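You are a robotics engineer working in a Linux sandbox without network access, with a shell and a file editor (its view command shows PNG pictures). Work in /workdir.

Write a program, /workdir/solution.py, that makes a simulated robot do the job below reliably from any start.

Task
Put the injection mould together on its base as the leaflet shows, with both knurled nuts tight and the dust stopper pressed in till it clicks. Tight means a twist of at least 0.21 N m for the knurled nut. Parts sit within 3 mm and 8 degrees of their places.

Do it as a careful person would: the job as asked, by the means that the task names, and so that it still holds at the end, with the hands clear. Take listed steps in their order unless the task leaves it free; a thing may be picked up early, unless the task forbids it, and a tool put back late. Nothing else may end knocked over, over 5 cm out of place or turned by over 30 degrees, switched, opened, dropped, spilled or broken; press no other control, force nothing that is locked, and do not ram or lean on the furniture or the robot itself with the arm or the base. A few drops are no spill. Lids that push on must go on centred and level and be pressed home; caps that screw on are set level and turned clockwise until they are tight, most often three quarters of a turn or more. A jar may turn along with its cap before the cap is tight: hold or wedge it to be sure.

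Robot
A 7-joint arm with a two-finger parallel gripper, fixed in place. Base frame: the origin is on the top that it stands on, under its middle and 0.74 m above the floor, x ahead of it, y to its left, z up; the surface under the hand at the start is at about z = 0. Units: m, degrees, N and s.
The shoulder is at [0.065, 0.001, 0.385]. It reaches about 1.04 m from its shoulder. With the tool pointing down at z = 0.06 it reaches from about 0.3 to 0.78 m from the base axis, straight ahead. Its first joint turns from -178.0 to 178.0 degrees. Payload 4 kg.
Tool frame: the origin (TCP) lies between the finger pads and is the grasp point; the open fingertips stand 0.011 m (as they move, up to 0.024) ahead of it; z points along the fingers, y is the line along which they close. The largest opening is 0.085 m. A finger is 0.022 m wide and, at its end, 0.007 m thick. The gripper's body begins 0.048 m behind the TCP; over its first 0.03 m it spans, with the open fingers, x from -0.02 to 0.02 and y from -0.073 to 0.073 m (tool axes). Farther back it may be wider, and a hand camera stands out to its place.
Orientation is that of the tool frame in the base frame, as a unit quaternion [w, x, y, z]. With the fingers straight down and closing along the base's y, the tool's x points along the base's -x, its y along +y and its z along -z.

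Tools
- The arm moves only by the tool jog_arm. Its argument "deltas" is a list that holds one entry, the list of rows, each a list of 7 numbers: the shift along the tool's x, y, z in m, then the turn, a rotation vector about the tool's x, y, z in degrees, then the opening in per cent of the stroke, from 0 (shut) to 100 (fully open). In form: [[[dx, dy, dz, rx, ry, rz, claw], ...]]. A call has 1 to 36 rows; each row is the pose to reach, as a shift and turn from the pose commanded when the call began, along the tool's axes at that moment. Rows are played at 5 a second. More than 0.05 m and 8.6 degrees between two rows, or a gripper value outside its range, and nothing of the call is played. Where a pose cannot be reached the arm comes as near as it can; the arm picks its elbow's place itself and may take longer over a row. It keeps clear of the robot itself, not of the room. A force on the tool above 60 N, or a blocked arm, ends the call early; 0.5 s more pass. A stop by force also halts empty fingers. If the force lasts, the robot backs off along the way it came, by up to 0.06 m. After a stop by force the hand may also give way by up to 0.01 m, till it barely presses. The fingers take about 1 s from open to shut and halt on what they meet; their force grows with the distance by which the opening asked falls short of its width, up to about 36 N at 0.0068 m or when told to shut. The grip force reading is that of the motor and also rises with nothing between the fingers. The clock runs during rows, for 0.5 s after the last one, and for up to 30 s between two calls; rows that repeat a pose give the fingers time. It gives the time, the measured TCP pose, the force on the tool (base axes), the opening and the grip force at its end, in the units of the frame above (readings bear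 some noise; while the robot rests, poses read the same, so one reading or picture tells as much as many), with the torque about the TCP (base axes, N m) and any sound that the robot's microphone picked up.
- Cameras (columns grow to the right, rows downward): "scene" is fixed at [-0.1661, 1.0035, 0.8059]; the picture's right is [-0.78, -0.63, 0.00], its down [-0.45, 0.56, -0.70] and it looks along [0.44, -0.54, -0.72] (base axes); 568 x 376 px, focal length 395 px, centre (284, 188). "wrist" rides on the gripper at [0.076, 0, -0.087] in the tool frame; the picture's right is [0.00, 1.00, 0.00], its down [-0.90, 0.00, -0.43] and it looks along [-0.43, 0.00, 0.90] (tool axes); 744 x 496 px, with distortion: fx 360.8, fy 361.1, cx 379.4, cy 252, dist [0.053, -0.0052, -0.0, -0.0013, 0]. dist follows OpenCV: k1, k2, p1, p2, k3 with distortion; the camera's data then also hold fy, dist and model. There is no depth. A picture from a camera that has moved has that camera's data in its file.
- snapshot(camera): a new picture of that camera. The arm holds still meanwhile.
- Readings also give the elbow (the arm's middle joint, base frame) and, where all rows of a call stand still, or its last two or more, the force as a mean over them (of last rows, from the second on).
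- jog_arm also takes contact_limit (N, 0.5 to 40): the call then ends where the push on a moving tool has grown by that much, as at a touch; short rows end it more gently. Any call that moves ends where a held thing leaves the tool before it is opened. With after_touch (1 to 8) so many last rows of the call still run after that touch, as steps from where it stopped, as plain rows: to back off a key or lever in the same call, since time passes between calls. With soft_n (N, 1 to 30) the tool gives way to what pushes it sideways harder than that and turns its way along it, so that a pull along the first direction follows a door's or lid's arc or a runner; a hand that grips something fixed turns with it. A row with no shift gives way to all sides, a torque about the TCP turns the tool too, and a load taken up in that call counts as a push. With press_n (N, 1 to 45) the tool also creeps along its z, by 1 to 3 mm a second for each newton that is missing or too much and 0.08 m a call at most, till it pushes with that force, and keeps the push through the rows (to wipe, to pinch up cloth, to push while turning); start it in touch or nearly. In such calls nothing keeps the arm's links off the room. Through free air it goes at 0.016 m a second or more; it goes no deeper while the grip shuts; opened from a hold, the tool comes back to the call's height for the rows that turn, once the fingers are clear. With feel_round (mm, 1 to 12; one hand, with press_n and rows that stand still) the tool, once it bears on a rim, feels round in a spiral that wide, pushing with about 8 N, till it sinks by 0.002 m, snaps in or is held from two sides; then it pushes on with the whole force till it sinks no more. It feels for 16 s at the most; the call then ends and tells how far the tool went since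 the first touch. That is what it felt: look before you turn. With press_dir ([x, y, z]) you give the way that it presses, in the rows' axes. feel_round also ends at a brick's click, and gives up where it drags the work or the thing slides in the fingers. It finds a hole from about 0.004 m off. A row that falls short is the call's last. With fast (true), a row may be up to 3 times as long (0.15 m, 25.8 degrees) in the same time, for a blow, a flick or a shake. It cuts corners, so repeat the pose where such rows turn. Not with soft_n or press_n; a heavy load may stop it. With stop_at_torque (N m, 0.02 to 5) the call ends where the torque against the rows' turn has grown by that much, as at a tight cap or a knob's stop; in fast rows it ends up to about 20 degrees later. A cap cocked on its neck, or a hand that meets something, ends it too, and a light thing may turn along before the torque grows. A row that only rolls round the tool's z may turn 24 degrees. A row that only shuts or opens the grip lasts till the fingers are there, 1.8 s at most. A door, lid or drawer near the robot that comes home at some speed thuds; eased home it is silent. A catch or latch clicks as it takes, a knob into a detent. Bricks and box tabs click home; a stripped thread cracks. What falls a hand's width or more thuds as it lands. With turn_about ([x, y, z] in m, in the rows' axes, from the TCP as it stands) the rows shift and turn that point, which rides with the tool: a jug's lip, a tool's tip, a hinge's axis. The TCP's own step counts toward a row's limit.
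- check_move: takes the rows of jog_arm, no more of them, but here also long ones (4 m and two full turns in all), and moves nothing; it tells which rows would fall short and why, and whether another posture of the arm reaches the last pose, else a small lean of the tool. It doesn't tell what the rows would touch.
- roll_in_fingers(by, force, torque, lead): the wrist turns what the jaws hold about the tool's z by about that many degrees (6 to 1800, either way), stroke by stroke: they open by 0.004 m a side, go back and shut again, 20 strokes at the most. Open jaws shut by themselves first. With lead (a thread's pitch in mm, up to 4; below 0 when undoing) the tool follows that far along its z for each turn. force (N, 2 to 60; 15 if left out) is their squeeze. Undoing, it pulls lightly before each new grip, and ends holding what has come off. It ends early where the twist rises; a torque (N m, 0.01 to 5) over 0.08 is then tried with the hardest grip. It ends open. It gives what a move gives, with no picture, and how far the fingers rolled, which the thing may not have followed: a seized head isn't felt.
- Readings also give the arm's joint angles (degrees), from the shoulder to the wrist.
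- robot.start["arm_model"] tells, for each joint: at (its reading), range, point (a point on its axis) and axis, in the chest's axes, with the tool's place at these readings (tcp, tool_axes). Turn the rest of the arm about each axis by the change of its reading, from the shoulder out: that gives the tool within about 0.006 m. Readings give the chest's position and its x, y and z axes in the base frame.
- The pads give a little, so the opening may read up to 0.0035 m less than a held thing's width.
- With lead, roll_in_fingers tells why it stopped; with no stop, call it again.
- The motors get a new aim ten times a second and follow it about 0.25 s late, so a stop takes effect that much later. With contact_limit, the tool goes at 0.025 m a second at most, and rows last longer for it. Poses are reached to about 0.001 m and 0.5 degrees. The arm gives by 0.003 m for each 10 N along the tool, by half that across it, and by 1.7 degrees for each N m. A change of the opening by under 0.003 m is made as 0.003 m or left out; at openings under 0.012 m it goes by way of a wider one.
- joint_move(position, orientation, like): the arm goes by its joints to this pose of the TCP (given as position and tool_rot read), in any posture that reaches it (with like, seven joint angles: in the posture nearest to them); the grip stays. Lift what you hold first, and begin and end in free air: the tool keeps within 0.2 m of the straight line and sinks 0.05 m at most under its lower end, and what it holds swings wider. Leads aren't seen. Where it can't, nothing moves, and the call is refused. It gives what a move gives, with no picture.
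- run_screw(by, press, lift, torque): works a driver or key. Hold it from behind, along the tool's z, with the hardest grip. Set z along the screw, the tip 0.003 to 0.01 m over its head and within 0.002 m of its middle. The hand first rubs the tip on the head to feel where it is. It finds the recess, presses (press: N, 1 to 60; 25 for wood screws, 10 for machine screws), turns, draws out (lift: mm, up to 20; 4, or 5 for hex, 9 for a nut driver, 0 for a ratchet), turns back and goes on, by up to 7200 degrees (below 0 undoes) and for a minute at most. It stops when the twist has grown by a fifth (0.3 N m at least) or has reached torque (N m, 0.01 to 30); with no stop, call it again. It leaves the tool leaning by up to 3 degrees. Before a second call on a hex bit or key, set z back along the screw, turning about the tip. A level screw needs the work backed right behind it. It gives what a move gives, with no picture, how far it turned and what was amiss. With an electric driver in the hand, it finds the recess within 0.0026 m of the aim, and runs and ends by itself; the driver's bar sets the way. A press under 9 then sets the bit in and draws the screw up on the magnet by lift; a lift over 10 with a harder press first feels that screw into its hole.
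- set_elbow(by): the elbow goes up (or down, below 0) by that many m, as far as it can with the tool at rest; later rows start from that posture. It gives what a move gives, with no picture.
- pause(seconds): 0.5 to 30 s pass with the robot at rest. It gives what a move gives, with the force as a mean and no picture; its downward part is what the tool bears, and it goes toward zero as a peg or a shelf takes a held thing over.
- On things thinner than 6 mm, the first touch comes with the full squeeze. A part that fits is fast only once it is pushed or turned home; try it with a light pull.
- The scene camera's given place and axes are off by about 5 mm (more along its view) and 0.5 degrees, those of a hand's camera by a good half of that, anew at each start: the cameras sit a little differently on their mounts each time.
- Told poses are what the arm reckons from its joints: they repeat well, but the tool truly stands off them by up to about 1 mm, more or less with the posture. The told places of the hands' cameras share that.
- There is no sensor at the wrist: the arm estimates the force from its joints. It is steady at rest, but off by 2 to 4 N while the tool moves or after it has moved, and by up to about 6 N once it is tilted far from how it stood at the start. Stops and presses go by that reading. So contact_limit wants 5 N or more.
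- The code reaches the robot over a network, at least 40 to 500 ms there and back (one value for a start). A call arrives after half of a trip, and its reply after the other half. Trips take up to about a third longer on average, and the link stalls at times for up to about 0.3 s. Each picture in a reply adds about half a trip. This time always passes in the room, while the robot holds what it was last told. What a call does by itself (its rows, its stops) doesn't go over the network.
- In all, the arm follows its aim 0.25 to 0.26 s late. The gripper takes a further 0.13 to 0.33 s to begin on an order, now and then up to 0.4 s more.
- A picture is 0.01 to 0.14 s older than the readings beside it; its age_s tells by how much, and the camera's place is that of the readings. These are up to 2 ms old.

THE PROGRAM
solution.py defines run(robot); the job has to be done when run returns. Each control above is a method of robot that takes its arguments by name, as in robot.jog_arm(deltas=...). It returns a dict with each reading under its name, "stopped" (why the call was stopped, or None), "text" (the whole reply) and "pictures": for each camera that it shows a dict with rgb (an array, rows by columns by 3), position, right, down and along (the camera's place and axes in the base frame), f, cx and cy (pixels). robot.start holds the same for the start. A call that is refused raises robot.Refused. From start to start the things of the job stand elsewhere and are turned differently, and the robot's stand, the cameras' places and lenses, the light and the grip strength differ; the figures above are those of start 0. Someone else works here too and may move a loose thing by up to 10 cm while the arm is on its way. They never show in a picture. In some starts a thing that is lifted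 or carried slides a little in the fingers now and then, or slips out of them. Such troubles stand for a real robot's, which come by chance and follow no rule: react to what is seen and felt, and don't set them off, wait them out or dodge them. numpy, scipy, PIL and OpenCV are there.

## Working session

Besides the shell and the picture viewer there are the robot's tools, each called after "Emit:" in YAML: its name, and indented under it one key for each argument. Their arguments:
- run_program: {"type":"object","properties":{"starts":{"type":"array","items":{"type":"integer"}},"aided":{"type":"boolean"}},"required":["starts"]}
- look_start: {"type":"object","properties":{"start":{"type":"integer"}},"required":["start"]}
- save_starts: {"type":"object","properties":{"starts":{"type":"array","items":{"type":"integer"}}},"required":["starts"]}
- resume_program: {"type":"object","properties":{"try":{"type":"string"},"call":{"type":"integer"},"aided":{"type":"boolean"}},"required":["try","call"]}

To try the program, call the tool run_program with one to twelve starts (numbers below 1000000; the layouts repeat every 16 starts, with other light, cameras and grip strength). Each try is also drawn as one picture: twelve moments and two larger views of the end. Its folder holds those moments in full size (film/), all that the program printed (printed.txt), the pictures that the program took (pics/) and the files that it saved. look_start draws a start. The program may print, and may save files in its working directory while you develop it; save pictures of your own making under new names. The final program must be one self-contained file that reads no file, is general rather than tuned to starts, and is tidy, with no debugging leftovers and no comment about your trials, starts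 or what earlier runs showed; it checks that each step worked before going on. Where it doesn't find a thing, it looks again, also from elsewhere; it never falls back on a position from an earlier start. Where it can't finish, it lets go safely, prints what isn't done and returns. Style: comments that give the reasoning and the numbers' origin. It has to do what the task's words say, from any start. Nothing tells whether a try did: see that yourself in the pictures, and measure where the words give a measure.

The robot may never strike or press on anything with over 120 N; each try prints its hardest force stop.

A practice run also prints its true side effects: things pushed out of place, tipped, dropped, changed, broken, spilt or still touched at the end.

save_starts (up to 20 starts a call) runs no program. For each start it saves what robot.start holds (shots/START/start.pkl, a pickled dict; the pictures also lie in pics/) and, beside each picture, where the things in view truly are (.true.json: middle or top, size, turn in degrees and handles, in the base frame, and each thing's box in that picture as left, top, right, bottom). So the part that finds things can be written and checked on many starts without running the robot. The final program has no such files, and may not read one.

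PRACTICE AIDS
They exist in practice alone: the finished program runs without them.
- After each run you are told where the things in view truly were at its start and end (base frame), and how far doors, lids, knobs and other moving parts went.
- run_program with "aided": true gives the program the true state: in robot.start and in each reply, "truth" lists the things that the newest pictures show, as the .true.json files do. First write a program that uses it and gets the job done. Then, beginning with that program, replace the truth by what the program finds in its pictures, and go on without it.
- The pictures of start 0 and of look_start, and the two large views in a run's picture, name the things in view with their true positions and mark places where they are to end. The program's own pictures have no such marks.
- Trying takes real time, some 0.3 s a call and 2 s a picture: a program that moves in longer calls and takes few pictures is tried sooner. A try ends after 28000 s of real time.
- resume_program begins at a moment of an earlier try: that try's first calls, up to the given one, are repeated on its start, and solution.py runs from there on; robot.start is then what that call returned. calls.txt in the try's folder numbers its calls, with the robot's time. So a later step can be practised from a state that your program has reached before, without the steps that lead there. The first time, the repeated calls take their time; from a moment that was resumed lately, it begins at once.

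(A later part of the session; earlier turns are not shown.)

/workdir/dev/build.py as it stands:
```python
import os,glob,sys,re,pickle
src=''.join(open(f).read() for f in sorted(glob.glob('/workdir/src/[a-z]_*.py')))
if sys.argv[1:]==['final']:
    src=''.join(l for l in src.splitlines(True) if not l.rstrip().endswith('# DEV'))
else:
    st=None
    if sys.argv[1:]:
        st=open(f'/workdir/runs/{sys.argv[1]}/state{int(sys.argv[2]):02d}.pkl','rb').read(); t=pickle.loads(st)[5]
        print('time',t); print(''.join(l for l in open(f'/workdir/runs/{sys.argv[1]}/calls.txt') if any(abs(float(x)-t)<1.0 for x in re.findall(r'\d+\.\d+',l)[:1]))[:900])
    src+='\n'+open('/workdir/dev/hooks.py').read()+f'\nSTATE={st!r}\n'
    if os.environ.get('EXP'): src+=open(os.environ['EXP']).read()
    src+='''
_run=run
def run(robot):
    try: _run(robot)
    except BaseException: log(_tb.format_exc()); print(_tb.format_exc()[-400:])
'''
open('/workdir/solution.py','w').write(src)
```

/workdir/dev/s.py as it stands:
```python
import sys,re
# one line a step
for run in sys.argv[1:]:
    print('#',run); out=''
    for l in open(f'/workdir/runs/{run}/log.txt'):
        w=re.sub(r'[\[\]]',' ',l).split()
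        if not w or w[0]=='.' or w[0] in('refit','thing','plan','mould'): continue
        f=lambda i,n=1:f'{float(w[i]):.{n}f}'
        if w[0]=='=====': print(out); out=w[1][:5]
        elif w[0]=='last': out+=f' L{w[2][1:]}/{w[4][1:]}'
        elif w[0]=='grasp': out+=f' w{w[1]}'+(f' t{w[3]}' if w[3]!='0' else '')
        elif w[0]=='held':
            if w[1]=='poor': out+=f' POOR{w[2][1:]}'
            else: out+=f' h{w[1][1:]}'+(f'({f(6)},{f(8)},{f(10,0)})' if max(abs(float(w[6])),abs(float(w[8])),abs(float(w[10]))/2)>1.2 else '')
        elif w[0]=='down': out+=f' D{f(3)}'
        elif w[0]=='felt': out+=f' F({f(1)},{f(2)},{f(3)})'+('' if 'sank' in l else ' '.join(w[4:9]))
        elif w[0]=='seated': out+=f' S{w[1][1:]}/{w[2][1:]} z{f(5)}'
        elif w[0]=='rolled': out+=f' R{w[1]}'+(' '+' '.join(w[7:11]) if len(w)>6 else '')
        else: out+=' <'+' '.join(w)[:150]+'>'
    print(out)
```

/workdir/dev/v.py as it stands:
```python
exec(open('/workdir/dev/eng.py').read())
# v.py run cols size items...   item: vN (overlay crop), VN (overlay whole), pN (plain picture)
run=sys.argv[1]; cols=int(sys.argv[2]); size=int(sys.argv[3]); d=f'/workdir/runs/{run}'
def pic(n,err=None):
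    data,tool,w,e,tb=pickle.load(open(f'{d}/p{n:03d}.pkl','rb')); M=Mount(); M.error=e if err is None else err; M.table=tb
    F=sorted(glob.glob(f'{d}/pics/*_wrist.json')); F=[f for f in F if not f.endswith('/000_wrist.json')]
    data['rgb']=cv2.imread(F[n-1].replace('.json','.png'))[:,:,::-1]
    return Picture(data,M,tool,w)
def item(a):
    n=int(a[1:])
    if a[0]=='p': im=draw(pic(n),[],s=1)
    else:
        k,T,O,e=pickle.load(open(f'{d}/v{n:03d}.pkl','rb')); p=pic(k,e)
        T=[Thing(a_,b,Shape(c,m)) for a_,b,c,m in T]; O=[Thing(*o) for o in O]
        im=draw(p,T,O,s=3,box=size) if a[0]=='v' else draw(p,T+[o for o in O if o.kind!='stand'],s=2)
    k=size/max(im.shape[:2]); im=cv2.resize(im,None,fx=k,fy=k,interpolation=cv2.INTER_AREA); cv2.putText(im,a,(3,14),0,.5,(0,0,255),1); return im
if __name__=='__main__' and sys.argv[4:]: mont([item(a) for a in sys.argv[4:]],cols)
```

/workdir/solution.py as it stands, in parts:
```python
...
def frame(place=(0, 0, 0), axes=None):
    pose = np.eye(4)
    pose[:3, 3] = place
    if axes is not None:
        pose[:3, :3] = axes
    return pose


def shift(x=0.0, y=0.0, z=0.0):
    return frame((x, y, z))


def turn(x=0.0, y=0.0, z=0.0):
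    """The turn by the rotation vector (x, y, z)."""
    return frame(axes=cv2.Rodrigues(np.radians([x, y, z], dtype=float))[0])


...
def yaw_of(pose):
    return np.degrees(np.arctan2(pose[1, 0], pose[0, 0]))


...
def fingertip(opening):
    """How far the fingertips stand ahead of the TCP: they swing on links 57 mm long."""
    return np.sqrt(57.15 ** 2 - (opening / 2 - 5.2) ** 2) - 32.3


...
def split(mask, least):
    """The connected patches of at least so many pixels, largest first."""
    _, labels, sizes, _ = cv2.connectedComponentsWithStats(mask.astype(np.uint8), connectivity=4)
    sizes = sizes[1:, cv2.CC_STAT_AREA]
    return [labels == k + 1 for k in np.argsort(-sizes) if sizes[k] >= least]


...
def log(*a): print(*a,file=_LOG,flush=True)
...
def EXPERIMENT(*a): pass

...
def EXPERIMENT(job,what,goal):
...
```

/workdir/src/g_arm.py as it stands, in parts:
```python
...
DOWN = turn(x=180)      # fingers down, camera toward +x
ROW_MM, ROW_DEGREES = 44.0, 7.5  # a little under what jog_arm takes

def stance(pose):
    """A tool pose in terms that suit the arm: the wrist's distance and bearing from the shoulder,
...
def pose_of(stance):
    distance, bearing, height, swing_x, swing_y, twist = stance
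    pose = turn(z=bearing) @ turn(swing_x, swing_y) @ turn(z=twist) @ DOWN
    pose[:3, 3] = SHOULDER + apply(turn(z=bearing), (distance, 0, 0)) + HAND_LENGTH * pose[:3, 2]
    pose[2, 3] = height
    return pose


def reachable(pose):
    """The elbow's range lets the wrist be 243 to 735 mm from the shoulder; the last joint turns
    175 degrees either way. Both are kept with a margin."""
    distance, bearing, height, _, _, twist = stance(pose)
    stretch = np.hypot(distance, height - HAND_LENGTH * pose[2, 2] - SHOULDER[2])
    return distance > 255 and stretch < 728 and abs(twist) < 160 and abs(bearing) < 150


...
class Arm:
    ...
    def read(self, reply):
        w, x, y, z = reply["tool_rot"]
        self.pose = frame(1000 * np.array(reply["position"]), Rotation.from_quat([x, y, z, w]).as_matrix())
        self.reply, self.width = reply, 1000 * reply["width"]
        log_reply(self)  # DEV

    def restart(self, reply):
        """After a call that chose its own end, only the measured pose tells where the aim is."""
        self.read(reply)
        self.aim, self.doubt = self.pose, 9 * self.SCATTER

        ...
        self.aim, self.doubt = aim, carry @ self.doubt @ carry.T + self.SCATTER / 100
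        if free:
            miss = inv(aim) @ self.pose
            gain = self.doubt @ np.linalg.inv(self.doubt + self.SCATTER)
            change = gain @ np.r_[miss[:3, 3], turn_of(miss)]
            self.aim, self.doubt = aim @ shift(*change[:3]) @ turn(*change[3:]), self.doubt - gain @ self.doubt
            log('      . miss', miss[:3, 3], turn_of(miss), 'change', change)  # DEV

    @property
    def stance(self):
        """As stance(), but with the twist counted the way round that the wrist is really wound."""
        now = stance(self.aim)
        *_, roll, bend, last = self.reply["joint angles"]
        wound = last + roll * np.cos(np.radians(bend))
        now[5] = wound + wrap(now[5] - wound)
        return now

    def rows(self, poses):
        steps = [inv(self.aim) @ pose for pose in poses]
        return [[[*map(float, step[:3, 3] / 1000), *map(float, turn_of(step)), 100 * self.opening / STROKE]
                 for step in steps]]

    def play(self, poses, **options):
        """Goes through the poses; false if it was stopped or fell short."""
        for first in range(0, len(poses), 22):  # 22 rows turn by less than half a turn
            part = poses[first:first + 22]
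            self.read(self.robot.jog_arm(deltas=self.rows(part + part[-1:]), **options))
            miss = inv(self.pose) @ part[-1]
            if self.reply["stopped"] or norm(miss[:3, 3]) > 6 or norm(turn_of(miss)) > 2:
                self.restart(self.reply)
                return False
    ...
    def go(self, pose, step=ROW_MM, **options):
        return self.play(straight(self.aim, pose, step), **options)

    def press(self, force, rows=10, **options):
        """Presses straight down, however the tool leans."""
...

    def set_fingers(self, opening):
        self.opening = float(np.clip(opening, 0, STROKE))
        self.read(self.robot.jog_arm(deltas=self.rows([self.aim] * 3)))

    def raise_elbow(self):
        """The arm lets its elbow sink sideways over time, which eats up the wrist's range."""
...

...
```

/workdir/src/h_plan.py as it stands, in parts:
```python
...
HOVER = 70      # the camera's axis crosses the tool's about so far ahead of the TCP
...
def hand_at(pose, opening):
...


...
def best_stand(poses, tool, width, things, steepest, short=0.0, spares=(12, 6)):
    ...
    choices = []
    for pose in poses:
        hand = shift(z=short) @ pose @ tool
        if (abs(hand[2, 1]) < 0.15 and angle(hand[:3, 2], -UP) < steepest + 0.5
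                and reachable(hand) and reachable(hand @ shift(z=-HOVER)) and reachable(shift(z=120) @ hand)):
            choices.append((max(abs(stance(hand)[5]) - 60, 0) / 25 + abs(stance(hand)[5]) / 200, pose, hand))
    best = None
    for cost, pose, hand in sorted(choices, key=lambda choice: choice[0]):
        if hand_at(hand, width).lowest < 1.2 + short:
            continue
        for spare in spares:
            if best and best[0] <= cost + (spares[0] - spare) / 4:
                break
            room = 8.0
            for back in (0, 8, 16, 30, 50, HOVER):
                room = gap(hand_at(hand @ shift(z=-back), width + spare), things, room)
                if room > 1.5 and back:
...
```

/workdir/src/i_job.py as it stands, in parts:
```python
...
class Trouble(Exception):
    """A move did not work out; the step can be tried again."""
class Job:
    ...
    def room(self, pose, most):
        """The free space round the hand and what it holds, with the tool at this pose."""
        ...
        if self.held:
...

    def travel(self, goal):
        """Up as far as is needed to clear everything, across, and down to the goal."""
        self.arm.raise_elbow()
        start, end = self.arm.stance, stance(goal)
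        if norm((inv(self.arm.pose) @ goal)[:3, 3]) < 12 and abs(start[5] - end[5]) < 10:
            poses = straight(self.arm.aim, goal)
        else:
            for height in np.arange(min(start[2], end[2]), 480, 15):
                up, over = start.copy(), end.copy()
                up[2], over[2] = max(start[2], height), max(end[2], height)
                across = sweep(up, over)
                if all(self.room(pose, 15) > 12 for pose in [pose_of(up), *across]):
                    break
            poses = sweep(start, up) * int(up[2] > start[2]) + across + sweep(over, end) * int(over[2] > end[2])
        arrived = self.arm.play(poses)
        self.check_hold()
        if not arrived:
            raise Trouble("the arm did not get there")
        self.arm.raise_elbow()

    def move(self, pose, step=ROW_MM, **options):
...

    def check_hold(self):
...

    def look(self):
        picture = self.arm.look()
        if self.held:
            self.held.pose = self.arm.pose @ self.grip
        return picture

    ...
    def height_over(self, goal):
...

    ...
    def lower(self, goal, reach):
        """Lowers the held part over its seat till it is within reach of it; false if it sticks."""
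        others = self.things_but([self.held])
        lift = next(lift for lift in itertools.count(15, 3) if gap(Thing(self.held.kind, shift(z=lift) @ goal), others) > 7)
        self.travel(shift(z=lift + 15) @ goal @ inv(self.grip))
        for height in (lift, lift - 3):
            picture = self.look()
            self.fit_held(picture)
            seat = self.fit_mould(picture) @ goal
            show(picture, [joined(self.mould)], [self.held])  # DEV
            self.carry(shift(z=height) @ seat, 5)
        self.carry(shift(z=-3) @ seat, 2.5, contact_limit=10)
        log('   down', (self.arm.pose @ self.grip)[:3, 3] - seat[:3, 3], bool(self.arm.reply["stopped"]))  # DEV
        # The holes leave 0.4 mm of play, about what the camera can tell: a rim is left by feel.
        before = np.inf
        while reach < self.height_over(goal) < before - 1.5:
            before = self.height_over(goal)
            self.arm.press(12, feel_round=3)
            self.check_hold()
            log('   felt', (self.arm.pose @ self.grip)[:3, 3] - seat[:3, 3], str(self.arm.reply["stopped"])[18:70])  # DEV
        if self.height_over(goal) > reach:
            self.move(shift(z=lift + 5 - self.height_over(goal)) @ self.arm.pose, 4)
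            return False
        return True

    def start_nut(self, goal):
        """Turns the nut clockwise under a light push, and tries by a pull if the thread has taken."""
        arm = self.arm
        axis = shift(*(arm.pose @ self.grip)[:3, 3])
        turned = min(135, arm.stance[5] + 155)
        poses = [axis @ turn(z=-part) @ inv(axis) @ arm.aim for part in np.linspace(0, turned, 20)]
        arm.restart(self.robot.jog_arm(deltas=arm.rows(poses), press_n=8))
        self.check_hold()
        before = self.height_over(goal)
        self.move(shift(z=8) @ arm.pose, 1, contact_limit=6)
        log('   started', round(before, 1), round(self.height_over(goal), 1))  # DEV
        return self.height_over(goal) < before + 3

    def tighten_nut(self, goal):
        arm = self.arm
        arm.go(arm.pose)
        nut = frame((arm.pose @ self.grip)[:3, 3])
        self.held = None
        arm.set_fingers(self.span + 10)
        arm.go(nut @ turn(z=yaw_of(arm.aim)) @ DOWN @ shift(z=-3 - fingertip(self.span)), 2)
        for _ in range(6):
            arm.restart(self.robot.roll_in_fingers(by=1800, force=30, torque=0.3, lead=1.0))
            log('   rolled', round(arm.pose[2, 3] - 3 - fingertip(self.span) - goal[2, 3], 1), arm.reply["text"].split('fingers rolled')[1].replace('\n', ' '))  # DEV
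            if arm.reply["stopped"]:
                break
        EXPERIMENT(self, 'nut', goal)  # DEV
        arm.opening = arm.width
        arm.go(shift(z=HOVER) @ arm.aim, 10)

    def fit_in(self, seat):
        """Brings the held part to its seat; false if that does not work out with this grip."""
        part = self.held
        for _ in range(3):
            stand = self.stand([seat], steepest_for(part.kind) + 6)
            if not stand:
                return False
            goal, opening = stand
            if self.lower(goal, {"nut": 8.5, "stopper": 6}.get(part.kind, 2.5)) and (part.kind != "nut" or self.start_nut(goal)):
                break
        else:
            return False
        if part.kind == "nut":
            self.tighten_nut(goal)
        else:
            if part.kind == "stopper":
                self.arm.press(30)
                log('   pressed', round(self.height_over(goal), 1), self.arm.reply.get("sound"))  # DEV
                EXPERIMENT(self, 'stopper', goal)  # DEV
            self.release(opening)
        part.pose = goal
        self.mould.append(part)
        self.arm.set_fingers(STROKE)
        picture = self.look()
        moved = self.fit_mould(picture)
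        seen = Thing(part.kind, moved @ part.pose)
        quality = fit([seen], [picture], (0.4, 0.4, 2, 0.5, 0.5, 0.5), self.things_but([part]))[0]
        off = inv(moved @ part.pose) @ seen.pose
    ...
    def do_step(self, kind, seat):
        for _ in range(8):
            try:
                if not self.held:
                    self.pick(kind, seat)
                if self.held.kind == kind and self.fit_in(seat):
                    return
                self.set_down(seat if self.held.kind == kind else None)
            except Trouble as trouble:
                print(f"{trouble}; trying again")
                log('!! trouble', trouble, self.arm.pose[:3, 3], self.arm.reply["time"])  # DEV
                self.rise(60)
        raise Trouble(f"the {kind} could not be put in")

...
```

```bash
cd /workdir && python - <<'EOF'
s=open('src/g_arm.py').read()
s=s.replace('''    def look(self):''','''    @property
    def tangled(self):
        """Where the tool comes in line with the forearm, the wrist's first joint may swing half
        round; it is then close to its end, and so is the last joint."""
        return abs(self.reply["joint angles"][4]) > 100

    def untangle(self):
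        """At REST the tool is nearly in line again, so those two joints turn back on the spot."""
        bearing = self.stance[1]
        pose = pose_of(REST + (0, bearing, 0, 0, 0, 0))
        x, y, z, w = Rotation.from_matrix(pose[:3, :3]).as_quat().tolist()
        self.restart(self.robot.joint_move(position=(pose[:3, 3] / 1000).tolist(), orientation=[w, x, y, z],
                                           like=[float(bearing), 8, 0, 122, 0, 15, 0]))

    def look(self):''')
s=s.replace('''ROW_MM, ROW_DEGREES''','''REST = np.array([300.0, 0, 350, 0, -35, 0])  # a stance well above everything on the table
ROW_MM, ROW_DEGREES''',1)
open('src/g_arm.py','w').write(s)

s=open('src/h_plan.py').read()
s=s.replace("hand_at(hand, width).lowest < 1.2 + short","hand_at(hand, width).lowest < 1.2")
open('src/h_plan.py','w').write(s)

s=open('src/i_job.py').read()
s=s.replace('''    def travel(self, goal):
        """Up as far as is needed to clear everything, across, and down to the goal."""
''','''    def cross(self, goal):
        """Up as far as is needed to clear everything, across, and down to the goal."""
''')
s=s.replace('''        if not arrived:
            raise Trouble("the arm did not get there")
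        self.arm.raise_elbow()
''','''        self.arm.raise_elbow()
        return arrived

    def travel(self, goal):
        if self.cross(goal) and not self.arm.tangled:
            return
        log('   untangle', self.arm.reply["joint angles"], self.arm.reply["stopped"])  # DEV
        self.cross(pose_of(REST + (0, self.arm.stance[1], 0, 0, 0, 0)))
        self.arm.untangle()
        self.check_hold()
        # Leaning sideways is left to the last: it is what swings the wrist round.
        over = stance(goal) * (1, 1, 1, 0, 1, 1) + (0, 0, 100, 0, 0, 0)
        if reachable(pose_of(over)) and self.room(pose_of(over), 15) > 12:
            self.cross(pose_of(over))
        if not self.cross(goal):
            raise Trouble("the arm did not get there")
''')
s=s.replace("turned = min(135, arm.stance[5] + 155)","turned = np.clip(arm.reply[\"joint angles\"][6] + 130, 30, 120)")
s=s.replace("        before = self.height_over(goal)\n        self.move(shift(z=8) @ arm.pose, 1, contact_limit=6)","        before = self.height_over(goal)\n        self.move(shift(z=9) @ arm.pose, 1, contact_limit=6)")
a=s.index("    def tighten_nut"); b=s.index("    def fit_in")
s=s[:a]+'''    def tighten_nut(self, nut, seat):
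        """Runs the nut down its M6 thread (1 mm a turn) and twists it well over the 0.21 N m asked."""
        arm = self.arm
        reach = 5 + fingertip(30)  # the fingertips stay 5 mm above the nut's foot
        arm.set_fingers(40)
        arm.go(frame(nut.pose[:3, 3]) @ turn(z=yaw_of(arm.aim)) @ DOWN @ shift(z=-reach), 2)
        for _ in range(6):
            # The tool follows the thread even where the nut lags behind the fingers.
            if arm.pose[2, 3] < seat[2, 3] + reach:
                arm.go(shift(z=seat[2, 3] + reach + 1 - arm.pose[2, 3]) @ arm.pose)
            arm.roll(1800, 0.25)
            log('   rolled', round(arm.pose[2, 3] - reach - seat[2, 3], 1), arm.reply["text"].split('fingers rolled')[1].replace('\\n', ' '))  # DEV
            if arm.reply["stopped"]:
                break
        tight = "twist" in (arm.reply["stopped"] or "")
        if tight:
            arm.roll(30, 0.35)
            log('   rolled', round(arm.pose[2, 3] - reach - seat[2, 3], 1), arm.reply["text"].split('fingers rolled')[1].replace('\\n', ' '))  # DEV
        arm.go(shift(z=HOVER) @ arm.aim, 10)
        return tight

    def press_home(self):
        """Presses with the most that a push fit takes, and listens for the click."""
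        self.arm.press(45, rows=20)
        clicked = self.arm.reply.get("heard")
        self.arm.press(4, rows=15)
        log('   pressed', clicked)  # DEV
        return bool(clicked)

'''+s[b:]
s=s.replace('''            self.tighten_nut(goal)
''','''            self.arm.go(self.arm.pose)
            part.pose, self.held = self.arm.pose @ self.grip, None
            self.tighten_nut(part, goal)
''')
s=s.replace('''                self.arm.press(30)
                log('   pressed', round(self.height_over(goal), 1), self.arm.reply.get("sound"))  # DEV
                EXPERIMENT(self, 'stopper', goal)  # DEV
''','''                self.press_home()
''')
s=s.replace("except Trouble as trouble:","except (Trouble, self.robot.Refused) as trouble:")
open('src/i_job.py','w').write(s)
s=open('src/g_arm.py').read()
s=s.replace('''    def set_fingers(self''','''    def roll(self, by, torque):
        self.restart(self.robot.roll_in_fingers(by=by, force=30, torque=torque, lead=1.0))
        self.opening = self.width

    def set_fingers(self''')
open('src/g_arm.py','w').write(s)
EOF
python dev/build.py; python -c "import ast;ast.parse(open('solution.py').read())"
```

```text
(no output)
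```

Emit:
run_program:
  starts: [0,1,2,4,5,6]

```text
start 0: the program ran to its end; ended at 472 s after 266 calls; force stops 0; side effects: none; picture: runs/017_start0/film.png
truly, at the start (base frame, m): ejector plate middle [0.435, 0.539, 0.006], turned 32.0 degrees; retainer plate middle [0.129, 0.391, 0.005], turned 122.0 degrees; core plate middle [0.117, 0.577, 0.01], turned -98.0 degrees; cavity plate middle [0.259, 0.628, 0.009], turned 129.0 degrees; ejector pin middle [0.399, 0.372, 0.048], turned -107.0 degrees; ejector pin middle [0.387, 0.334, 0.048], turned -107.0 degrees; ejector pin middle [0.376, 0.296, 0.048], turned -107.0 degrees; ejector pin middle [0.364, 0.257, 0.048], turned -107.0 degrees; spacer block middle [0.237, 0.823, 0.026], turned -75.0 degrees; core insert middle [0.165, 0.28, 0.01], turned 136.0 degrees; spacer block middle [0.344, 0.835, 0.026], turned 131.0 degrees; return spring middle [0.409, 0.07, 0.015], turned 104.0 degrees; core insert middle [0.351, 0.077, 0.01], turned 54.0 degrees; sprue bush middle [0.387, 0.447, 0.017], turned 36.0 degrees; locating ring middle [0.001, 0.285, 0.006], turned -67.0 degrees; knurled nut middle [0.259, 0.252, 0.008], turned -126.0 degrees
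truly, at the end (base frame, m): ejector plate middle [0.235, 0.424, 0.026], turned 90.0 degrees; retainer plate middle [0.129, 0.391, 0.005], turned 122.0 degrees; core plate middle [0.117, 0.577, 0.01], turned -98.0 degrees; cavity plate middle [0.259, 0.628, 0.009], turned 129.0 degrees; ejector pin middle [0.399, 0.372, 0.048], turned -101.0 degrees; ejector pin middle [0.247, 0.405, 0.064], turned -91.0 degrees; ejector pin middle [0.225, 0.405, 0.064], turned -151.0 degrees; ejector pin middle [0.247, 0.445, 0.064], turned -75.0 degrees; spacer block middle [0.235, 0.494, 0.046], turned -90.0 degrees; return spring middle [0.14, 0.026, 0.015], turned -118.0 degrees; core insert middle [0.165, 0.28, 0.01], turned 136.0 degrees; spacer block middle [0.235, 0.354, 0.046], turned 90.0 degrees; core insert middle [0.351, 0.077, 0.01], turned 54.0 degrees; sprue bush middle [0.387, 0.447, 0.017], turned 36.0 degrees; locating ring middle [0.001, 0.285, 0.006], turned -67.0 degrees; knurled nut middle [0.259, 0.252, 0.008], turned -126.0 degrees
the spacer slipped from the fingers; trying again
the pin slipped from the fingers; trying again
there is no way to take hold of the pin; trying again
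there is no way to take hold of the pin; trying again
there is no way to take hold of the pin; trying again
there is no way to take hold of the pin; trying again
there is no way to take hold of the pin; trying again
there is no way to take hold of the pin; trying again
there is no way to take hold of the pin; trying again
there is no way to take hold of the pin; trying again
(robot)
         ~~~~^^^^^^^
  File "solution.py", line 1432, in run
    job.run()
    ~~~~~~~^^
  File "solution.py", line 1420, in run
    self.do_step(kind, self.mould[0].pose @ shift(*place))
    ~~~~~~~~~~~~^^^^^^^^^^^^^^^^^^^^^^^^^^^^^^^^^^^^^^^^^^
  File "solution.py", line 1407, in do_step
    raise Trouble(f"the {kind} could not be put in")
<run_path>.Trouble: the pin could not be put in

start 1: the program ran to its end; ended at 1314 s after 565 calls; force stops 0; side effects: none; picture: runs/017_start1/film.png
truly, at the start (base frame, m): ejector plate middle [0.257, 0.378, 0.006], turned -75.0 degrees; retainer plate middle [0.424, 0.373, 0.005], turned -18.0 degrees; core plate middle [0.38, 0.084, 0.01], turned 156.0 degrees; cavity plate middle [0.15, 0.472, 0.009], turned -88.0 degrees; ejector pin middle [0.593, 0.394, 0.048], turned 1.0 degrees; ejector pin middle [0.633, 0.394, 0.048], turned 1.0 degrees; ejector pin middle [0.673, 0.394, 0.048], turned 1.0 degrees; ejector pin middle [0.713, 0.395, 0.048], turned 1.0 degrees; spacer block middle [0.035, 0.431, 0.026], turned 43.0 degrees; return spring middle [0.578, 0.158, 0.015], turned 70.0 degrees; core insert middle [0.869, 0.114, 0.01], turned -28.0 degrees; spacer block middle [0.065, 0.258, 0.026], turned -133.0 degrees; return spring middle [0.51, 0.13, 0.015], turned -22.0 degrees; core insert middle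 [0.657, 0.154, 0.01], turned 91.0 degrees; sprue bush middle [0.64, 0.323, 0.017], turned 61.0 degrees; locating ring middle [0.628, 0.247, 0.006], turned -6.0 degrees
truly, at the end (base frame, m): ejector plate middle [0.476, 0.235, 0.026], turned 180.0 degrees; retainer plate middle [0.476, 0.235, 0.037], turned 0.0 degrees; core plate middle [0.476, 0.235, 0.082], turned -180.0 degrees; cavity plate middle [0.476, 0.235, 0.101], turned -180.0 degrees; spacer block middle [0.546, 0.235, 0.046], turned 0.0 degrees; spacer block middle [0.406, 0.235, 0.046], turned 0.0 degrees; sprue bush middle [0.476, 0.235, 0.109], turned 64.0 degrees; locating ring middle [0.477, 0.234, 0.116], turned -7.0 degrees; knurled nut middle [0.546, 0.235, 0.118], turned -46.0 degrees; knurled nut middle [0.406, 0.235, 0.118], turned -71.0 degrees; dust stopper middle [0.476, 0.235, 0.129], turned -147.0 degrees; pin block middle [0.703, 0.395, 0.012], turned 1.0 degrees; leaflet middle [0.476, 0.619, 0.133], turned 0.0 degrees

start 2: the program ran to its end; ended at 367 s after 206 calls; force stops 0; side effects: none; picture: runs/017_start2/film.png
truly, at the start (base frame, m): ejector plate middle [0.849, 0.207, 0.006], turned 91.0 degrees; retainer plate middle [0.464, 0.301, 0.005], turned 127.0 degrees; core plate middle [0.541, 0.388, 0.01], turned 154.0 degrees; cavity plate middle [0.684, 0.209, 0.009], turned -133.0 degrees; ejector pin middle [0.408, -0.052, 0.048], turned -128.0 degrees; ejector pin middle [0.383, -0.083, 0.048], turned -128.0 degrees; ejector pin middle [0.358, -0.114, 0.048], turned -128.0 degrees; ejector pin middle [0.333, -0.146, 0.048], turned -128.0 degrees; spacer block middle [0.674, 0.416, 0.026], turned 137.0 degrees; return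 spring middle [0.59, 0.13, 0.015], turned -173.0 degrees; core insert middle [0.246, -0.024, 0.01], turned -44.0 degrees; spacer block middle [0.582, 0.022, 0.026], turned -109.0 degrees; return spring middle [0.54, -0.115, 0.015], turned 92.0 degrees; core insert middle [0.312, 0.017, 0.01], turned -62.0 degrees; sprue bush middle [0.48, -0.178, 0.017], turned 58.0 degrees; locating ring middle [0.405, -0.324, 0.006], turned -18.0 degrees
truly, at the end (base frame, m): ejector plate middle [0.31, 0.296, 0.006], turned 96.0 degrees; retainer plate middle [0.464, 0.301, 0.005], turned 127.0 degrees; core plate middle [0.541, 0.388, 0.01], turned 154.0 degrees; cavity plate middle [0.684, 0.209, 0.009], turned -133.0 degrees; ejector pin middle [0.408, -0.052, 0.048], turned -128.0 degrees; ejector pin middle [0.383, -0.083, 0.048], turned -128.0 degrees; ejector pin middle [0.358, -0.114, 0.048], turned -128.0 degrees; ejector pin middle [0.333, -0.146, 0.048], turned -128.0 degrees; spacer block middle [0.516, 0.183, 0.046], turned 45.0 degrees; return spring middle [0.59, 0.13, 0.015], turned -173.0 degrees; spacer block middle [0.417, 0.084, 0.046], turned -135.0 degrees; return spring middle [0.54, -0.115, 0.015], turned 92.0 degrees; core insert middle [0.312, 0.017, 0.01], turned -62.0 degrees; sprue bush middle [0.48, -0.178, 0.017], turned 58.0 degrees; locating ring middle [0.405, -0.324, 0.006], turned -18.0 degrees; knurled nut middle [0.41, 0.21, 0.008], turned 49.0 degrees
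the fingers missed the ejector; trying again
the fingers missed the ejector; trying again
the fingers missed the ejector; trying again
the fingers missed the ejector; trying again
the fingers missed the ejector; trying again
the fingers missed the ejector; trying again
the fingers missed the ejector; trying again
ot)
         ~~~~^^^^^^^
  File "solution.py", line 1432, in run
    job.run()
    ~~~~~~~^^
  File "solution.py", line 1420, in run
    self.do_step(kind, self.mould[0].pose @ shift(*place))
    ~~~~~~~~~~~~^^^^^^^^^^^^^^^^^^^^^^^^^^^^^^^^^^^^^^^^^^
  File "solution.py", line 1407, in do_step
    raise Trouble(f"the {kind} could not be put in")
<run_path>.Trouble: the ejector could not be put in

start 4: the program ran to its end; ended at 699 s after 451 calls; force stops 0; side effects: none; picture: runs/017_start4/film.png
truly, at the start (base frame, m): ejector plate middle [0.257, 0.323, 0.006], turned -74.0 degrees; retainer plate middle [0.337, 0.113, 0.005], turned -12.0 degrees; core plate middle [0.274, -0.111, 0.01], turned 124.0 degrees; cavity plate middle [0.466, 0.182, 0.009], turned 133.0 degrees; ejector pin middle [0.644, -0.047, 0.048], turned -50.0 degrees; ejector pin middle [0.67, -0.078, 0.048], turned -50.0 degrees; ejector pin middle [0.696, -0.109, 0.048], turned -50.0 degrees; ejector pin middle [0.721, -0.139, 0.048], turned -50.0 degrees; spacer block middle [0.514, 0.032, 0.026], turned 76.0 degrees; return spring middle [0.574, 0.057, 0.015], turned 55.0 degrees; core insert middle [0.592, -0.27, 0.01], turned 80.0 degrees; spacer block middle [0.226, 0.049, 0.026], turned -171.0 degrees; return spring middle [0.506, -0.344, 0.015], turned 178.0 degrees; core insert middle [0.512, -0.467, 0.01], turned 143.0 degrees; sprue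 bush middle [0.539, -0.069, 0.017], turned -165.0 degrees; locating ring middle [0.69, -0.452, 0.006], turned -2.0 degrees
truly, at the end (base frame, m): ejector plate middle [0.468, -0.135, 0.026], turned 135.0 degrees; retainer plate middle [0.468, -0.135, 0.037], turned -45.0 degrees; core plate middle [0.274, -0.111, 0.01], turned 124.0 degrees; cavity plate middle [0.466, 0.182, 0.009], turned 133.0 degrees; ejector pin middle [0.49, -0.142, 0.064], turned -59.0 degrees; ejector pin middle [0.474, -0.157, 0.064], turned 1.0 degrees; ejector pin middle [0.462, -0.113, 0.064], turned -59.0 degrees; ejector pin middle [0.446, -0.129, 0.064], turned 0.0 degrees; spacer block middle [0.517, -0.185, 0.046], turned -45.0 degrees; return spring middle [0.437, -0.104, 0.057], turned 24.0 degrees; core insert middle [0.592, -0.27, 0.01], turned 80.0 degrees; spacer block middle [0.418, -0.085, 0.046], turned 135.0 degrees; return spring middle [0.499, -0.167, 0.057], turned 178.0 degrees; core insert middle [0.512, -0.467, 0.01], turned 143.0 degrees; sprue bush middle [0.539, -0.069, 0.017], turned -165.0 degrees; locating ring middle [0.69, -0.452, 0.006], turned -2.0 degrees
no core in sight; trying again
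no core in sight; trying again
no core in sight; trying again
no core in sight; trying again
no core in sight; trying again
no core in sight; trying again
no core in sight; trying again
no core in sight; trying again
robot)
         ~~~~^^^^^^^
  File "solution.py", line 1432, in run
    job.run()
    ~~~~~~~^^
  File "solution.py", line 1420, in run
    self.do_step(kind, self.mould[0].pose @ shift(*place))
    ~~~~~~~~~~~~^^^^^^^^^^^^^^^^^^^^^^^^^^^^^^^^^^^^^^^^^^
  File "solution.py", line 1407, in do_step
    raise Trouble(f"the {kind} could not be put in")
<run_path>.Trouble: the core could not be put in

start 5: the program ran to its end; ended at 725 s after 342 calls; force stops 0; side effects: none; picture: runs/017_start5/film.png
truly, at the start (base frame, m): ejector plate middle [0.466, 0.188, 0.006], turned 114.0 degrees; retainer plate middle [0.594, 0.011, 0.005], turned -54.0 degrees; core plate middle [0.302, -0.088, 0.01], turned -5.0 degrees; cavity plate middle [0.423, 0.016, 0.009], turned -19.0 degrees; ejector pin middle [0.689, -0.106, 0.048], turned -45.0 degrees; ejector pin middle [0.717, -0.134, 0.048], turned -45.0 degrees; ejector pin middle [0.745, -0.162, 0.048], turned -45.0 degrees; ejector pin middle [0.774, -0.191, 0.048], turned -45.0 degrees; spacer block middle [0.338, 0.291, 0.026], turned -25.0 degrees; return spring middle [0.496, -0.418, 0.015], turned -170.0 degrees; core insert middle [0.864, -0.326, 0.01], turned -126.0 degrees; spacer block middle [0.262, 0.155, 0.026], turned 13.0 degrees; return spring middle [0.681, -0.379, 0.015], turned -30.0 degrees; core insert middle [0.768, -0.351, 0.01], turned -76.0 degrees; sprue bush middle [0.653, -0.165, 0.017], turned -17.0 degrees; locating ring middle [0.549, -0.319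, 0.006], turned 126.0 degrees
truly, at the end (base frame, m): ejector plate middle [0.497, -0.179, 0.071], turned -32.0 degrees; retainer plate middle [0.594, 0.011, 0.005], turned -54.0 degrees; core plate middle [0.476, -0.318, 0.021], turned -27.0 degrees; cavity plate middle [0.423, 0.016, 0.009], turned -19.0 degrees; ejector pin middle [0.689, -0.106, 0.048], turned -45.0 degrees; ejector pin middle [0.717, -0.134, 0.048], turned -45.0 degrees; ejector pin middle [0.745, -0.162, 0.048], turned -45.0 degrees; ejector pin middle [0.774, -0.191, 0.048], turned -45.0 degrees; spacer block middle [0.338, 0.291, 0.026], turned -25.0 degrees; return spring middle [0.496, -0.418, 0.015], turned -170.0 degrees; core insert middle [0.864, -0.326, 0.01], turned -126.0 degrees; spacer block middle [0.454, -0.121, 0.046], turned -55.0 degrees; return spring middle [0.681, -0.379, 0.015], turned -30.0 degrees; core insert middle [0.768, -0.351, 0.01], turned -76.0 degrees; sprue bush middle [0.653, -0.165, 0.017], turned -17.0 degrees; locating ring middle [0.549, -0.319, 0.006], turned 126.0 degrees
the ejector slipped from the fingers; trying again
no ejector in sight; trying again
no ejector in sight; trying again
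no ejector in sight; trying again
no ejector in sight; trying again
no ejector in sight; trying again
no ejector in sight; trying again
no ejector in sight; trying again
ot)
         ~~~~^^^^^^^
  File "solution.py", line 1432, in run
    job.run()
    ~~~~~~~^^
  File "solution.py", line 1420, in run
    self.do_step(kind, self.mould[0].pose @ shift(*place))
    ~~~~~~~~~~~~^^^^^^^^^^^^^^^^^^^^^^^^^^^^^^^^^^^^^^^^^^
  File "solution.py", line 1407, in do_step
    raise Trouble(f"the {kind} could not be put in")
<run_path>.Trouble: the ejector could not be put in

start 6: the program ran to its end; ended at 1375 s after 534 calls; force stops 0; side effects: none; picture: runs/017_start6/film.png
truly, at the start (base frame, m): ejector plate middle [0.301, 0.371, 0.006], turned -157.0 degrees; retainer plate middle [0.376, 0.275, 0.005], turned 127.0 degrees; core plate middle [0.197, 0.119, 0.01], turned -51.0 degrees; cavity plate middle [0.331, 0.149, 0.009], turned -27.0 degrees; ejector pin middle [0.468, 0.065, 0.048], turned -42.0 degrees; ejector pin middle [0.498, 0.038, 0.048], turned -42.0 degrees; ejector pin middle [0.528, 0.011, 0.048], turned -42.0 degrees; ejector pin middle [0.557, -0.015, 0.048], turned -42.0 degrees; spacer block middle [0.202, 0.286, 0.026], turned -148.0 degrees; return spring middle [0.344, -0.253, 0.015], turned 28.0 degrees; core insert middle [0.522, -0.096, 0.01], turned -91.0 degrees; spacer block middle [0.174, -0.08, 0.026], turned 165.0 degrees; return spring middle [0.364, -0.14, 0.015], turned -67.0 degrees; core insert middle [0.318, -0.197, 0.01], turned -148.0 degrees; sprue bush middle [0.469, -0.208, 0.017], turned 64.0 degrees; locating ring middle [0.598, 0.053, 0.006], turned -132.0 degrees
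truly, at the end (base frame, m): ejector plate middle [0.361, -0.029, 0.026], turned 135.0 degrees; retainer plate middle [0.362, -0.029, 0.037], turned -45.0 degrees; core plate middle [0.361, -0.029, 0.082], turned -45.0 degrees; cavity plate middle [0.361, -0.029, 0.101], turned -45.0 degrees; spacer block middle [0.312, 0.021, 0.046], turned 135.0 degrees; spacer block middle [0.411, -0.079, 0.046], turned 135.0 degrees; sprue bush middle [0.361, -0.029, 0.109], turned 98.0 degrees; locating ring middle [0.361, -0.029, 0.116], turned -179.0 degrees; knurled nut middle [0.312, 0.021, 0.118], turned -164.0 degrees; knurled nut middle [0.411, -0.078, 0.118], turned -144.0 degrees; dust stopper middle [0.361, -0.029, 0.129], turned 93.0 degrees; pin block middle [0.55, -0.009, 0.012], turned -42.0 degrees; leaflet middle [0.622, 0.246, 0.133], turned -45.0 degrees
```

```bash
cd /workdir; sed -i 's/^    print(out)$/    print(out)/; s/^        w=re.sub/        if l.startswith("Traceback"): break\n        w=re.sub/' dev/s.py; python dev/s.py 017_start0 017_start2 017_start5 | cut -c1-900;  python dev/s.py 017_start4 | tail -4 | cut -c1-400; python dev/s.py 017_start1 017_start6 | grep 'POOR\|<[^cs]\|F(\|^#\|nut' | cut -c1-400
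```

```text
# 017_start0
 <calibrated 0.9 0.87 0.89 0.64 0.85 0.84 1.12 -1.88 -4.81 -0.05 0.09 0.14 235.12 424.17 -0.07 -0.24 -0.13 90.>
space L.0/.66 w55.9 t30 h.82 <!! trouble the spacer slipped from the fingers 50.3 679.4 121.2 81.8> L.0/.74 w26.0 t38 POOR.36 h.81(-3.0,3.9,0) h.65 <set down 0.1 spacer 5.6 627.9 55.8 yaw -0 tilt 1 m 0.74> L.0/.71 w55.9 h.77 h.85 h.89 D-0.2 S.84/.93 z-0.2
space L.87/.79 w56.4 t45 h.71 h.74 <set down 0.3 spacer 5.0 627.7 56.2 yaw -180 tilt 1 m 0.79> L.0/.7 w55.9 h.79 h.7 h.8 D0.5 S.61/.94 z-0.3
eject L.0/.88 w55.9 h.88 h.86 h.84 D0.2 S.88/.75 z0.2
pin L.41/.29 w6.0 <!! trouble the pin slipped from the fingers 398.4 372.4 116.9 322.6> L.41/.29 w6.0 h.69 h.75 h.68 D-0.1 S.58/.41 z-0.6
pin L.41/.15 w6.0 h.62 h.71 h.71 D-0.1 S.79/.41 z-0.7
pin L.41/.15 w6.0 h.67 h.73 h.72 D0.3 S.58/.41 z-0.2
pin <!! trouble there is no way to take hold of the pin 245.2 445.8 182.8 418.3> <!! trouble there is no way to take hold of the pin 245.3 445.7 242.8 427.4> <!! trouble there is no way to take hold of the pin 245.5 445.3 302.5 436.3> <!! trouble there is no way to take hold of the pin 245.5 445.3 302.6 443.4> <!! trouble there is no way to take hold of the pin 245.5 445.3 302.6 450.5> <!! trouble there is no way to take hold of the pin 245.5 445.3 302.5 457.6> <!! trouble there is no way to take hold of the pin 245.5 445.3 302.5 464.8> <!! trouble there is no way to take hold of the pin 245.5 445.3 302.5 471.9>
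# 017_start2
 <calibrated 0.87 0.85 0.61 0.79 0.86 0.77 -2.39 -1.19 2.34 -0.13 0.22 -0.08 466.22 133.64 -0.29 -0.06 -0.06 44.99>
space L.0/.86 w56.0 h.9 h.87 h.89 D0.6 S.83/.93 z-0.2
space L.0/.76 w56.0 t30 h.79 h.8 h.78 D0.5 S.65/.94 z0.2
eject L.77/.84 w0.0 t30 <!! trouble the fingers missed the ejector 830.5 171.9 86.1 169.8> L.77/.83 w0.0 t30 <!! trouble the fingers missed the ejector 852.3 164.1 86.3 196.5> L.77/.84 w0.0 t30 <!! trouble the fingers missed the ejector 852.7 166.7 85.7 222.1> L.77/.83 w0.0 t30 <!! trouble the fingers missed the ejector 855.9 167.6 85.5 247.0> L.71/.83 w58.9 t37 <!! trouble the fingers missed the ejector 856.9 154.7 81. 271.6> L.71/.83 w58.9 t38 <!! trouble the fingers missed the ejector 854.8 156.8 80.2 295.9> L.71/.85 w58.9 t30 <!! trouble the fingers missed the ejector 857.8 167. 86.4 320.0> L.71/.85 w58.4 t30 POOR.11 h.11 POOR.08 h.16(0.0,-0.5,-32) <set down 5.6 ejector 311.1 302.3 36.1 yaw 91 tilt 32 m 0.85>
# 017_start5
 <calibrated 0.86 0.86 0.61 0.79 0.86 2.96 -1.31 4.2 0.18 -0.13 0.11 502.55 -170.18 0.3 -0.31 -0.29 134.99>
space L.0/.43 w56.0 t32 POOR.34 h.65(0.8,14.0,12) POOR.47 h.47 POOR.46 h.46 D90.2 F(-2.5,-0.3,72.7) F(-23.6,12.3,32.6) F(-33.2,18.7,-7.9) S.02/.9 z-0.1
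space <untangle 24.8, 31.3, -16.3, 141.1, -134.4, -12.0, 109.5 None> L.0/.7 w56.0 h.72 h.86 h.88 D23.5 F(-0.5,0.4,16.8) F(-0.3,0.5,-0.5) S.21/.91 z-1.0
eject L.0/.89 w56.0 h.89 h.88 h.89 D50.5 F(0.1,-0.3,45.3) F(0.2,-0.3,45.0) h.7(-0.4,-0.1,-4) h.72 D49.9 F(-0.1,-0.5,44.7) F(0.2,0.0,44.2) <!! trouble the ejector slipped from the fingers 499.7 -169.6 163.9 350.7> <!! trouble no ejector in sight 270.2 -521.7 340.6 404.0> <!! trouble no ejector in sight 271.1 -521.7 339.8 460.4> <!! trouble no ejector in sight 270.8 -521.9 340.2 515.8> <!! trouble no ejector in sight 270.4 -521.4 341. 570.2> <!! trouble no ejector in sight 270.7 -521.9 339.6 621.5> <!! trouble no ejector in sight 270.2 -521.7 339.6 672.7> <!! trouble no ejector in sight 270.9 -521.5 339.8 724.4>
retai L.0/.84 w56.0 h.74 h.75 h.71 D0.1 S.77/.59 z-0.6
sprin L.0/.67 w16.0 h.73 h.65 h.69 D-0.2 S.76/.53 z-0.1
sprin L.0/.67 w15.6 h.78 h.63 h.66 D0.2 S.82/.88 z1.1
core <!! trouble no core in sight 370.4 -469.7 340. 487.0> <!! trouble no core in sight 370. -469.3 340. 516.6> <!! trouble no core in sight 369.7 -469.5 339.8 546.7> <!! trouble no core in sight 369.6 -469.5 340.9 579.5> <!! trouble no core in sight 371.1 -469.2 340.6 608.8> <!! trouble no core in sight 369.3 -468.9 340.3 637.9> <!! trouble no core in sight 369.7 -469. 339.4 667.2> <!! trouble no
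# 017_start1
space <untangle 79.7, 41.8, -20.3, 109.0, -154.8, -33.4, 106.5 None> L.0/.76 w55.9 h.75 h.75 h.76 D-0.8 S.59/.57 z-1.2
nut L.0/.52 w29.3 t15 h.51 h.53 <set down 0.1 nut 668.9 163.7 38.1 yaw 15 tilt 1 m 0.52> L.0/.54 w29.3 h.59 h.66 h.66 D8.3 <started 7.6 7.6> R5.6 R3.7 R2.4 the twist at the R2.1 the twist at the S.71/.56 z-0.3
nut L.0/.47 w29.3 t15 h.56 h.57 <set down 0.1 nut 669.4 162.8 38.1 yaw 15 tilt 0 m 0.47> L.0/.58 w29.3 h.56 h.62 h.64 D7.7 <started 7.1 7.1> R4.8 R3.5 R2.4 the twist at the R2.4 the twist at the S.73/.59 z-0.7
stopp L.0/.66 w19.9 h.61 h.52 h.55 D8.3 F(2.9,1.0,2.9) <pressed snap> S.74/.38 z-0.5
# 017_start6
inser L.0/.71 w34.7 h.73 h.74 h.76 D9.8 F(-0.8,-0.3,-0.3) S.75/.71 z0.3
nut L.0/.59 w29.7 h.6 h.62 h.61 D7.9 <started 7.5 7.5> R5.0 R3.6 R2.7 the twist at the R2.5 the twist at the S.73/.59 z-0.4
nut L.0/.6 w29.1 h.64 h.69 h.73 D6.9 <started 7.0 7.0> R5.0 R3.3 R1.4 the twist at the R1.2 the twist at the S.72/.56 z-0.5
ring L.0/.84 w50.7 h.8 h.74 h.76 D14.5 F(1.0,-0.7,-0.2) S.85/.0 z0.3
stopp L.0/.71 w19.9 h.57 h.54 h.54 D2.4 <pressed snap> S.76/.86 z0.0
```

```bash
cd /workdir && awk '/===== spacer/{n++} n==1' runs/017_start5/log.txt | grep -v 'refit\| \. m' | sed 's/T \[[^]]*\]//' | cut -c1-230 | head -48
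```

```text
===== spacer (-70, 0, 20)
      . t 56.4 p [ 516.9 -184.9  190.1] F [0.4, -0.4, 0.7]  w 85.1 g 0.1 q [-31  40 -14  94  12  48 147] 
 plan spacer    247.2  -82.7  12.6 yaw   -6 tilt 101 m 0.56 stance [407.29 -14.61  27.47  -6.49  40.61   9.05] 56 68
      . t 65.7 p [296.9 -88.2  79.6] F [0.3, 0.3, 1.2]  w 85.1 g 0.1 q [  4  60  26 105 -16  61  26] 
      . t 67.2 p [297.1 -88.3  79.9] F [-0.3, 0.6, 0.9]  w 85.1 g 0.0 q [ -5  58  12 105  -4  59  14] out of reach, approached as far as the arm can: row 1
      . picture 15
      . view 1
 plan spacer    244.5  -82.3  12.8 yaw   -5 tilt 103 m 0.51 stance [385.65 -15.06  29.43  -5.26  31.11   9.74] 56 68
      . t 73.7 p [307.6 -87.8  88.5] F [0.5, 1.2, 1.9]  w 85.1 g 0.0 q [ -6  51  12 112  -5  49  15] 
      . t 75.4 p [307.5 -87.8  88.5] F [0.4, 1.2, 1.9]  w 68.3 g 0.0 q [ -6  51  12 112  -5  49  15] 
      . t 78.8 p [274.2 -85.2  35. ] F [1.1, 1.2, 0.3]  w 68.3 g 0.0 q [ -8  58  10 117  -6  38  16] 
      . t 80.3 p [271.6 -84.8  29.6] F [0.2, 1.1, 2.7]  w 68.3 g 0.1 q [ -8  58  10 117  -6  36  16] 
      . picture 16
   last look 1.0 0.51 0.43 [-1.71  1.95  0.56]
      . view 2
      . t 82.5 p [271.9 -84.6  29.8] F [0.1, 1.8, 3.3]  w 56.0 g 33.0 q [ -8  58  10 117  -6  36  16] 
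   grasp 56.0 tilt 32 off [-2.36 -1.02  1.18]
      . t 84.4 p [271.  -85.2  50.2] F [-0.5, 1.4, -3.0]  w 56.0 g 32.6 q [ -8  55  11 118  -5  39  16] 
      . t 85.5 p [271.6 -85.1  79.6] F [0.3, 0.6, -2.9]  w 56.0 g 32.5 q [ -7  51  12 118  -4  42  16] 
      . picture 17
   held poor 0.34
   held 0.65 [-34.08  -0.05  61.78] moved [ 0.8  -0.05 13.97] [-0.07 11.97  0.23]
      . view 3
      . t 90.0 p [ 547.6 -217.2  217.4] F [-1.2, -0.5, -4.4]  w 56.0 g 32.9 q [  6  33  30 119 -12   2 -18] 
      . picture 18
   held poor 0.47
   held 0.47 [-33.66  -0.06  61.73] moved [ 0.42 -0.01 -0.05] [0.   0.09 0.03]
      . view 4
   mould 0.21 [ 0.03 -0.13 -0.03] [-0.    0.    0.06]
      . view 5
      . t 92.8 p [ 548.1 -216.1  201.1] F [-1.6, -0.2, -4.0]  w 56.0 g 32.3 q [  4  35  28 119 -12   0 -18] 
      . picture 19
   held poor 0.46
   held 0.46 [-33.21  -0.08  61.72] moved [ 0.45 -0.02 -0.01] [0.   0.   0.05]
      . view 6
   mould 0.25 [-0.33  0.3   0.01] [ 0.01  0.01 -0.06]
      . view 7
      . t 95.0 p [ 547.9 -216.3  198. ] F [-1.5, -1.1, -4.5]  w 56.0 g 32.8 q [  5  36  28 119 -12  -1 -18] 
      . t 97.9 p [ 547.4 -216.4  180.5] F [-0.6, -1.2, -3.2]  w 56.0 g 32.3 q [  3  38  25 120 -12  -4 -18] stopped in row 11: the force on the tool changed by as much as was asked; the commanded pose now lies on the row's line, a
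      . t 97.9 p [ 547.4 -216.4  180.5] F [-0.6, -1.2, -3.2]  w 56.0 g 32.3 q [  3  38  25 120 -12  -4 -18] stopped in row 11: the force on the tool changed by as much as was asked; the commanded pose now lies on the row's line, a
      . t 99.2 p [ 547.1 -216.3  180.5] F [-0.7, -1.7, -3.3]  w 56.0 g 33.0 q [  3  38  25 120 -12  -4 -18] 
   down [-0.24  0.02 90.18] False
      . t 104.0 p [ 545.1 -217.8  163.1] F [-0.2, 0.5, -1.9]  w 56.0 g 32.9 q [ -1  39  22 120 -12  -6 -18] the tool went since the first touch: [-0.0025, -0.001, -0.0175]|stopped in row 10: it sank and bears again, or is held fro
      . t 105.2 p [ 545.1 -217.7  163.1] F [-0.2, 0.1, -2.4]  w 56.0 g 32.7 q [  0  40  22 120 -12  -6 -19] 
   felt [-2.55 -0.26 72.71] 
      . t 118.3 p [ 518.9 -205.2  122.5] F [-0.5, -0.8, -1.9]  w 56.0 g 33.0 q [ -7  45  14 129  -9 -26 -21] the tool went since the first touch: [-0.0264, 0.0128, -0.0403]|stopped in row 10: it sank and bears again, or is held fr
      . t 119.6 p [ 519.  -205.3  122.5] F [-1.0, -0.6, -3.5]  w 56.0 g 32.3 q [ -7  45  14 129  -9 -26 -21] 
   felt [-23.62  12.31  32.59] 
```

```bash
cd /workdir && grep 'thing ' runs/017_start5/log.txt | cut -c9-80 | sort | awk '{printf "%s(%d,%d,t%s,%s) ",$1,$2,$3,$8,$10}'; echo; grep 'thing ' runs/017_start4/log.txt | cut -c9-80 | sort | awk '{printf "%s(%d,%d,t%s,%s) ",$1,$2,$3,$8,$10}'; python dev/v.py 017_start5 3 480 V1 p2 p3 p4 p16 p17
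```

```text
base(503,-170,t0,0.71) bush(653,-164,t0,0.77) cavity(423,15,t0,0.89) ejector(466,188,t0,0.86) insert(768,-351,t0,0.79) insert(865,-325,t0,0.76) leaflet(763,99,t59,0.00) nut(461,-299,t0,0.76) nut(835,-416,t0,0.77) pin(689,-105,t0,0.00) pin(717,-134,t0,0.00) pin(745,-162,t0,0.00) pin(774,-190,t0,0.00) prop(833,170,t0,0.00) rack(767,-183,t0,0.76) retainer(594,10,t0,0.80) ring(549,-318,t0,0.82) spacer(247,-82,t101,0.56) spacer(262,155,t0,0.78) spacer(337,291,t0,0.81) spacer(359,-87,t92,0.51) spring(496,-418,t0,0.82) spring(681,-378,t0,0.81) spring(807,-226,t0,0.37) stand(0,43,t0,0.00) stopper(640,-263,t0,0.78) t(349,0,tF,0.8,) t(349,0,tF,0.8,) 
base(468,-134,t0,0.55) bush(539,-68,t0,0.67) cavity(467,182,t0,0.79) ejector(257,323,t0,0.74) insert(512,-466,t0,0.64) insert(592,-269,t0,0.62) leaflet(728,126,t59,0.00) nut(463,-256,t0,0.68) nut(739,-270,t0,0.65) pin(645,-47,t0,0.00) pin(670,-77,t0,0.00) pin(696,-108,t0,0.00) pin(721,-139,t0,0.00) prop(798,197,t0,0.00) rack(715,-131,t0,0.62) retainer(338,113,t0,0.76) ring(690,-452,t0,0.81) spacer(226,49,t0,0.70) spacer(305,-155,t103,0.61) spacer(514,32,t0,0.68) spring(507,-343,t0,0.70) spring(574,57,t0,0.74) stand(0,43,t0,0.00) stopper(743,-368,t0,0.67) 
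```

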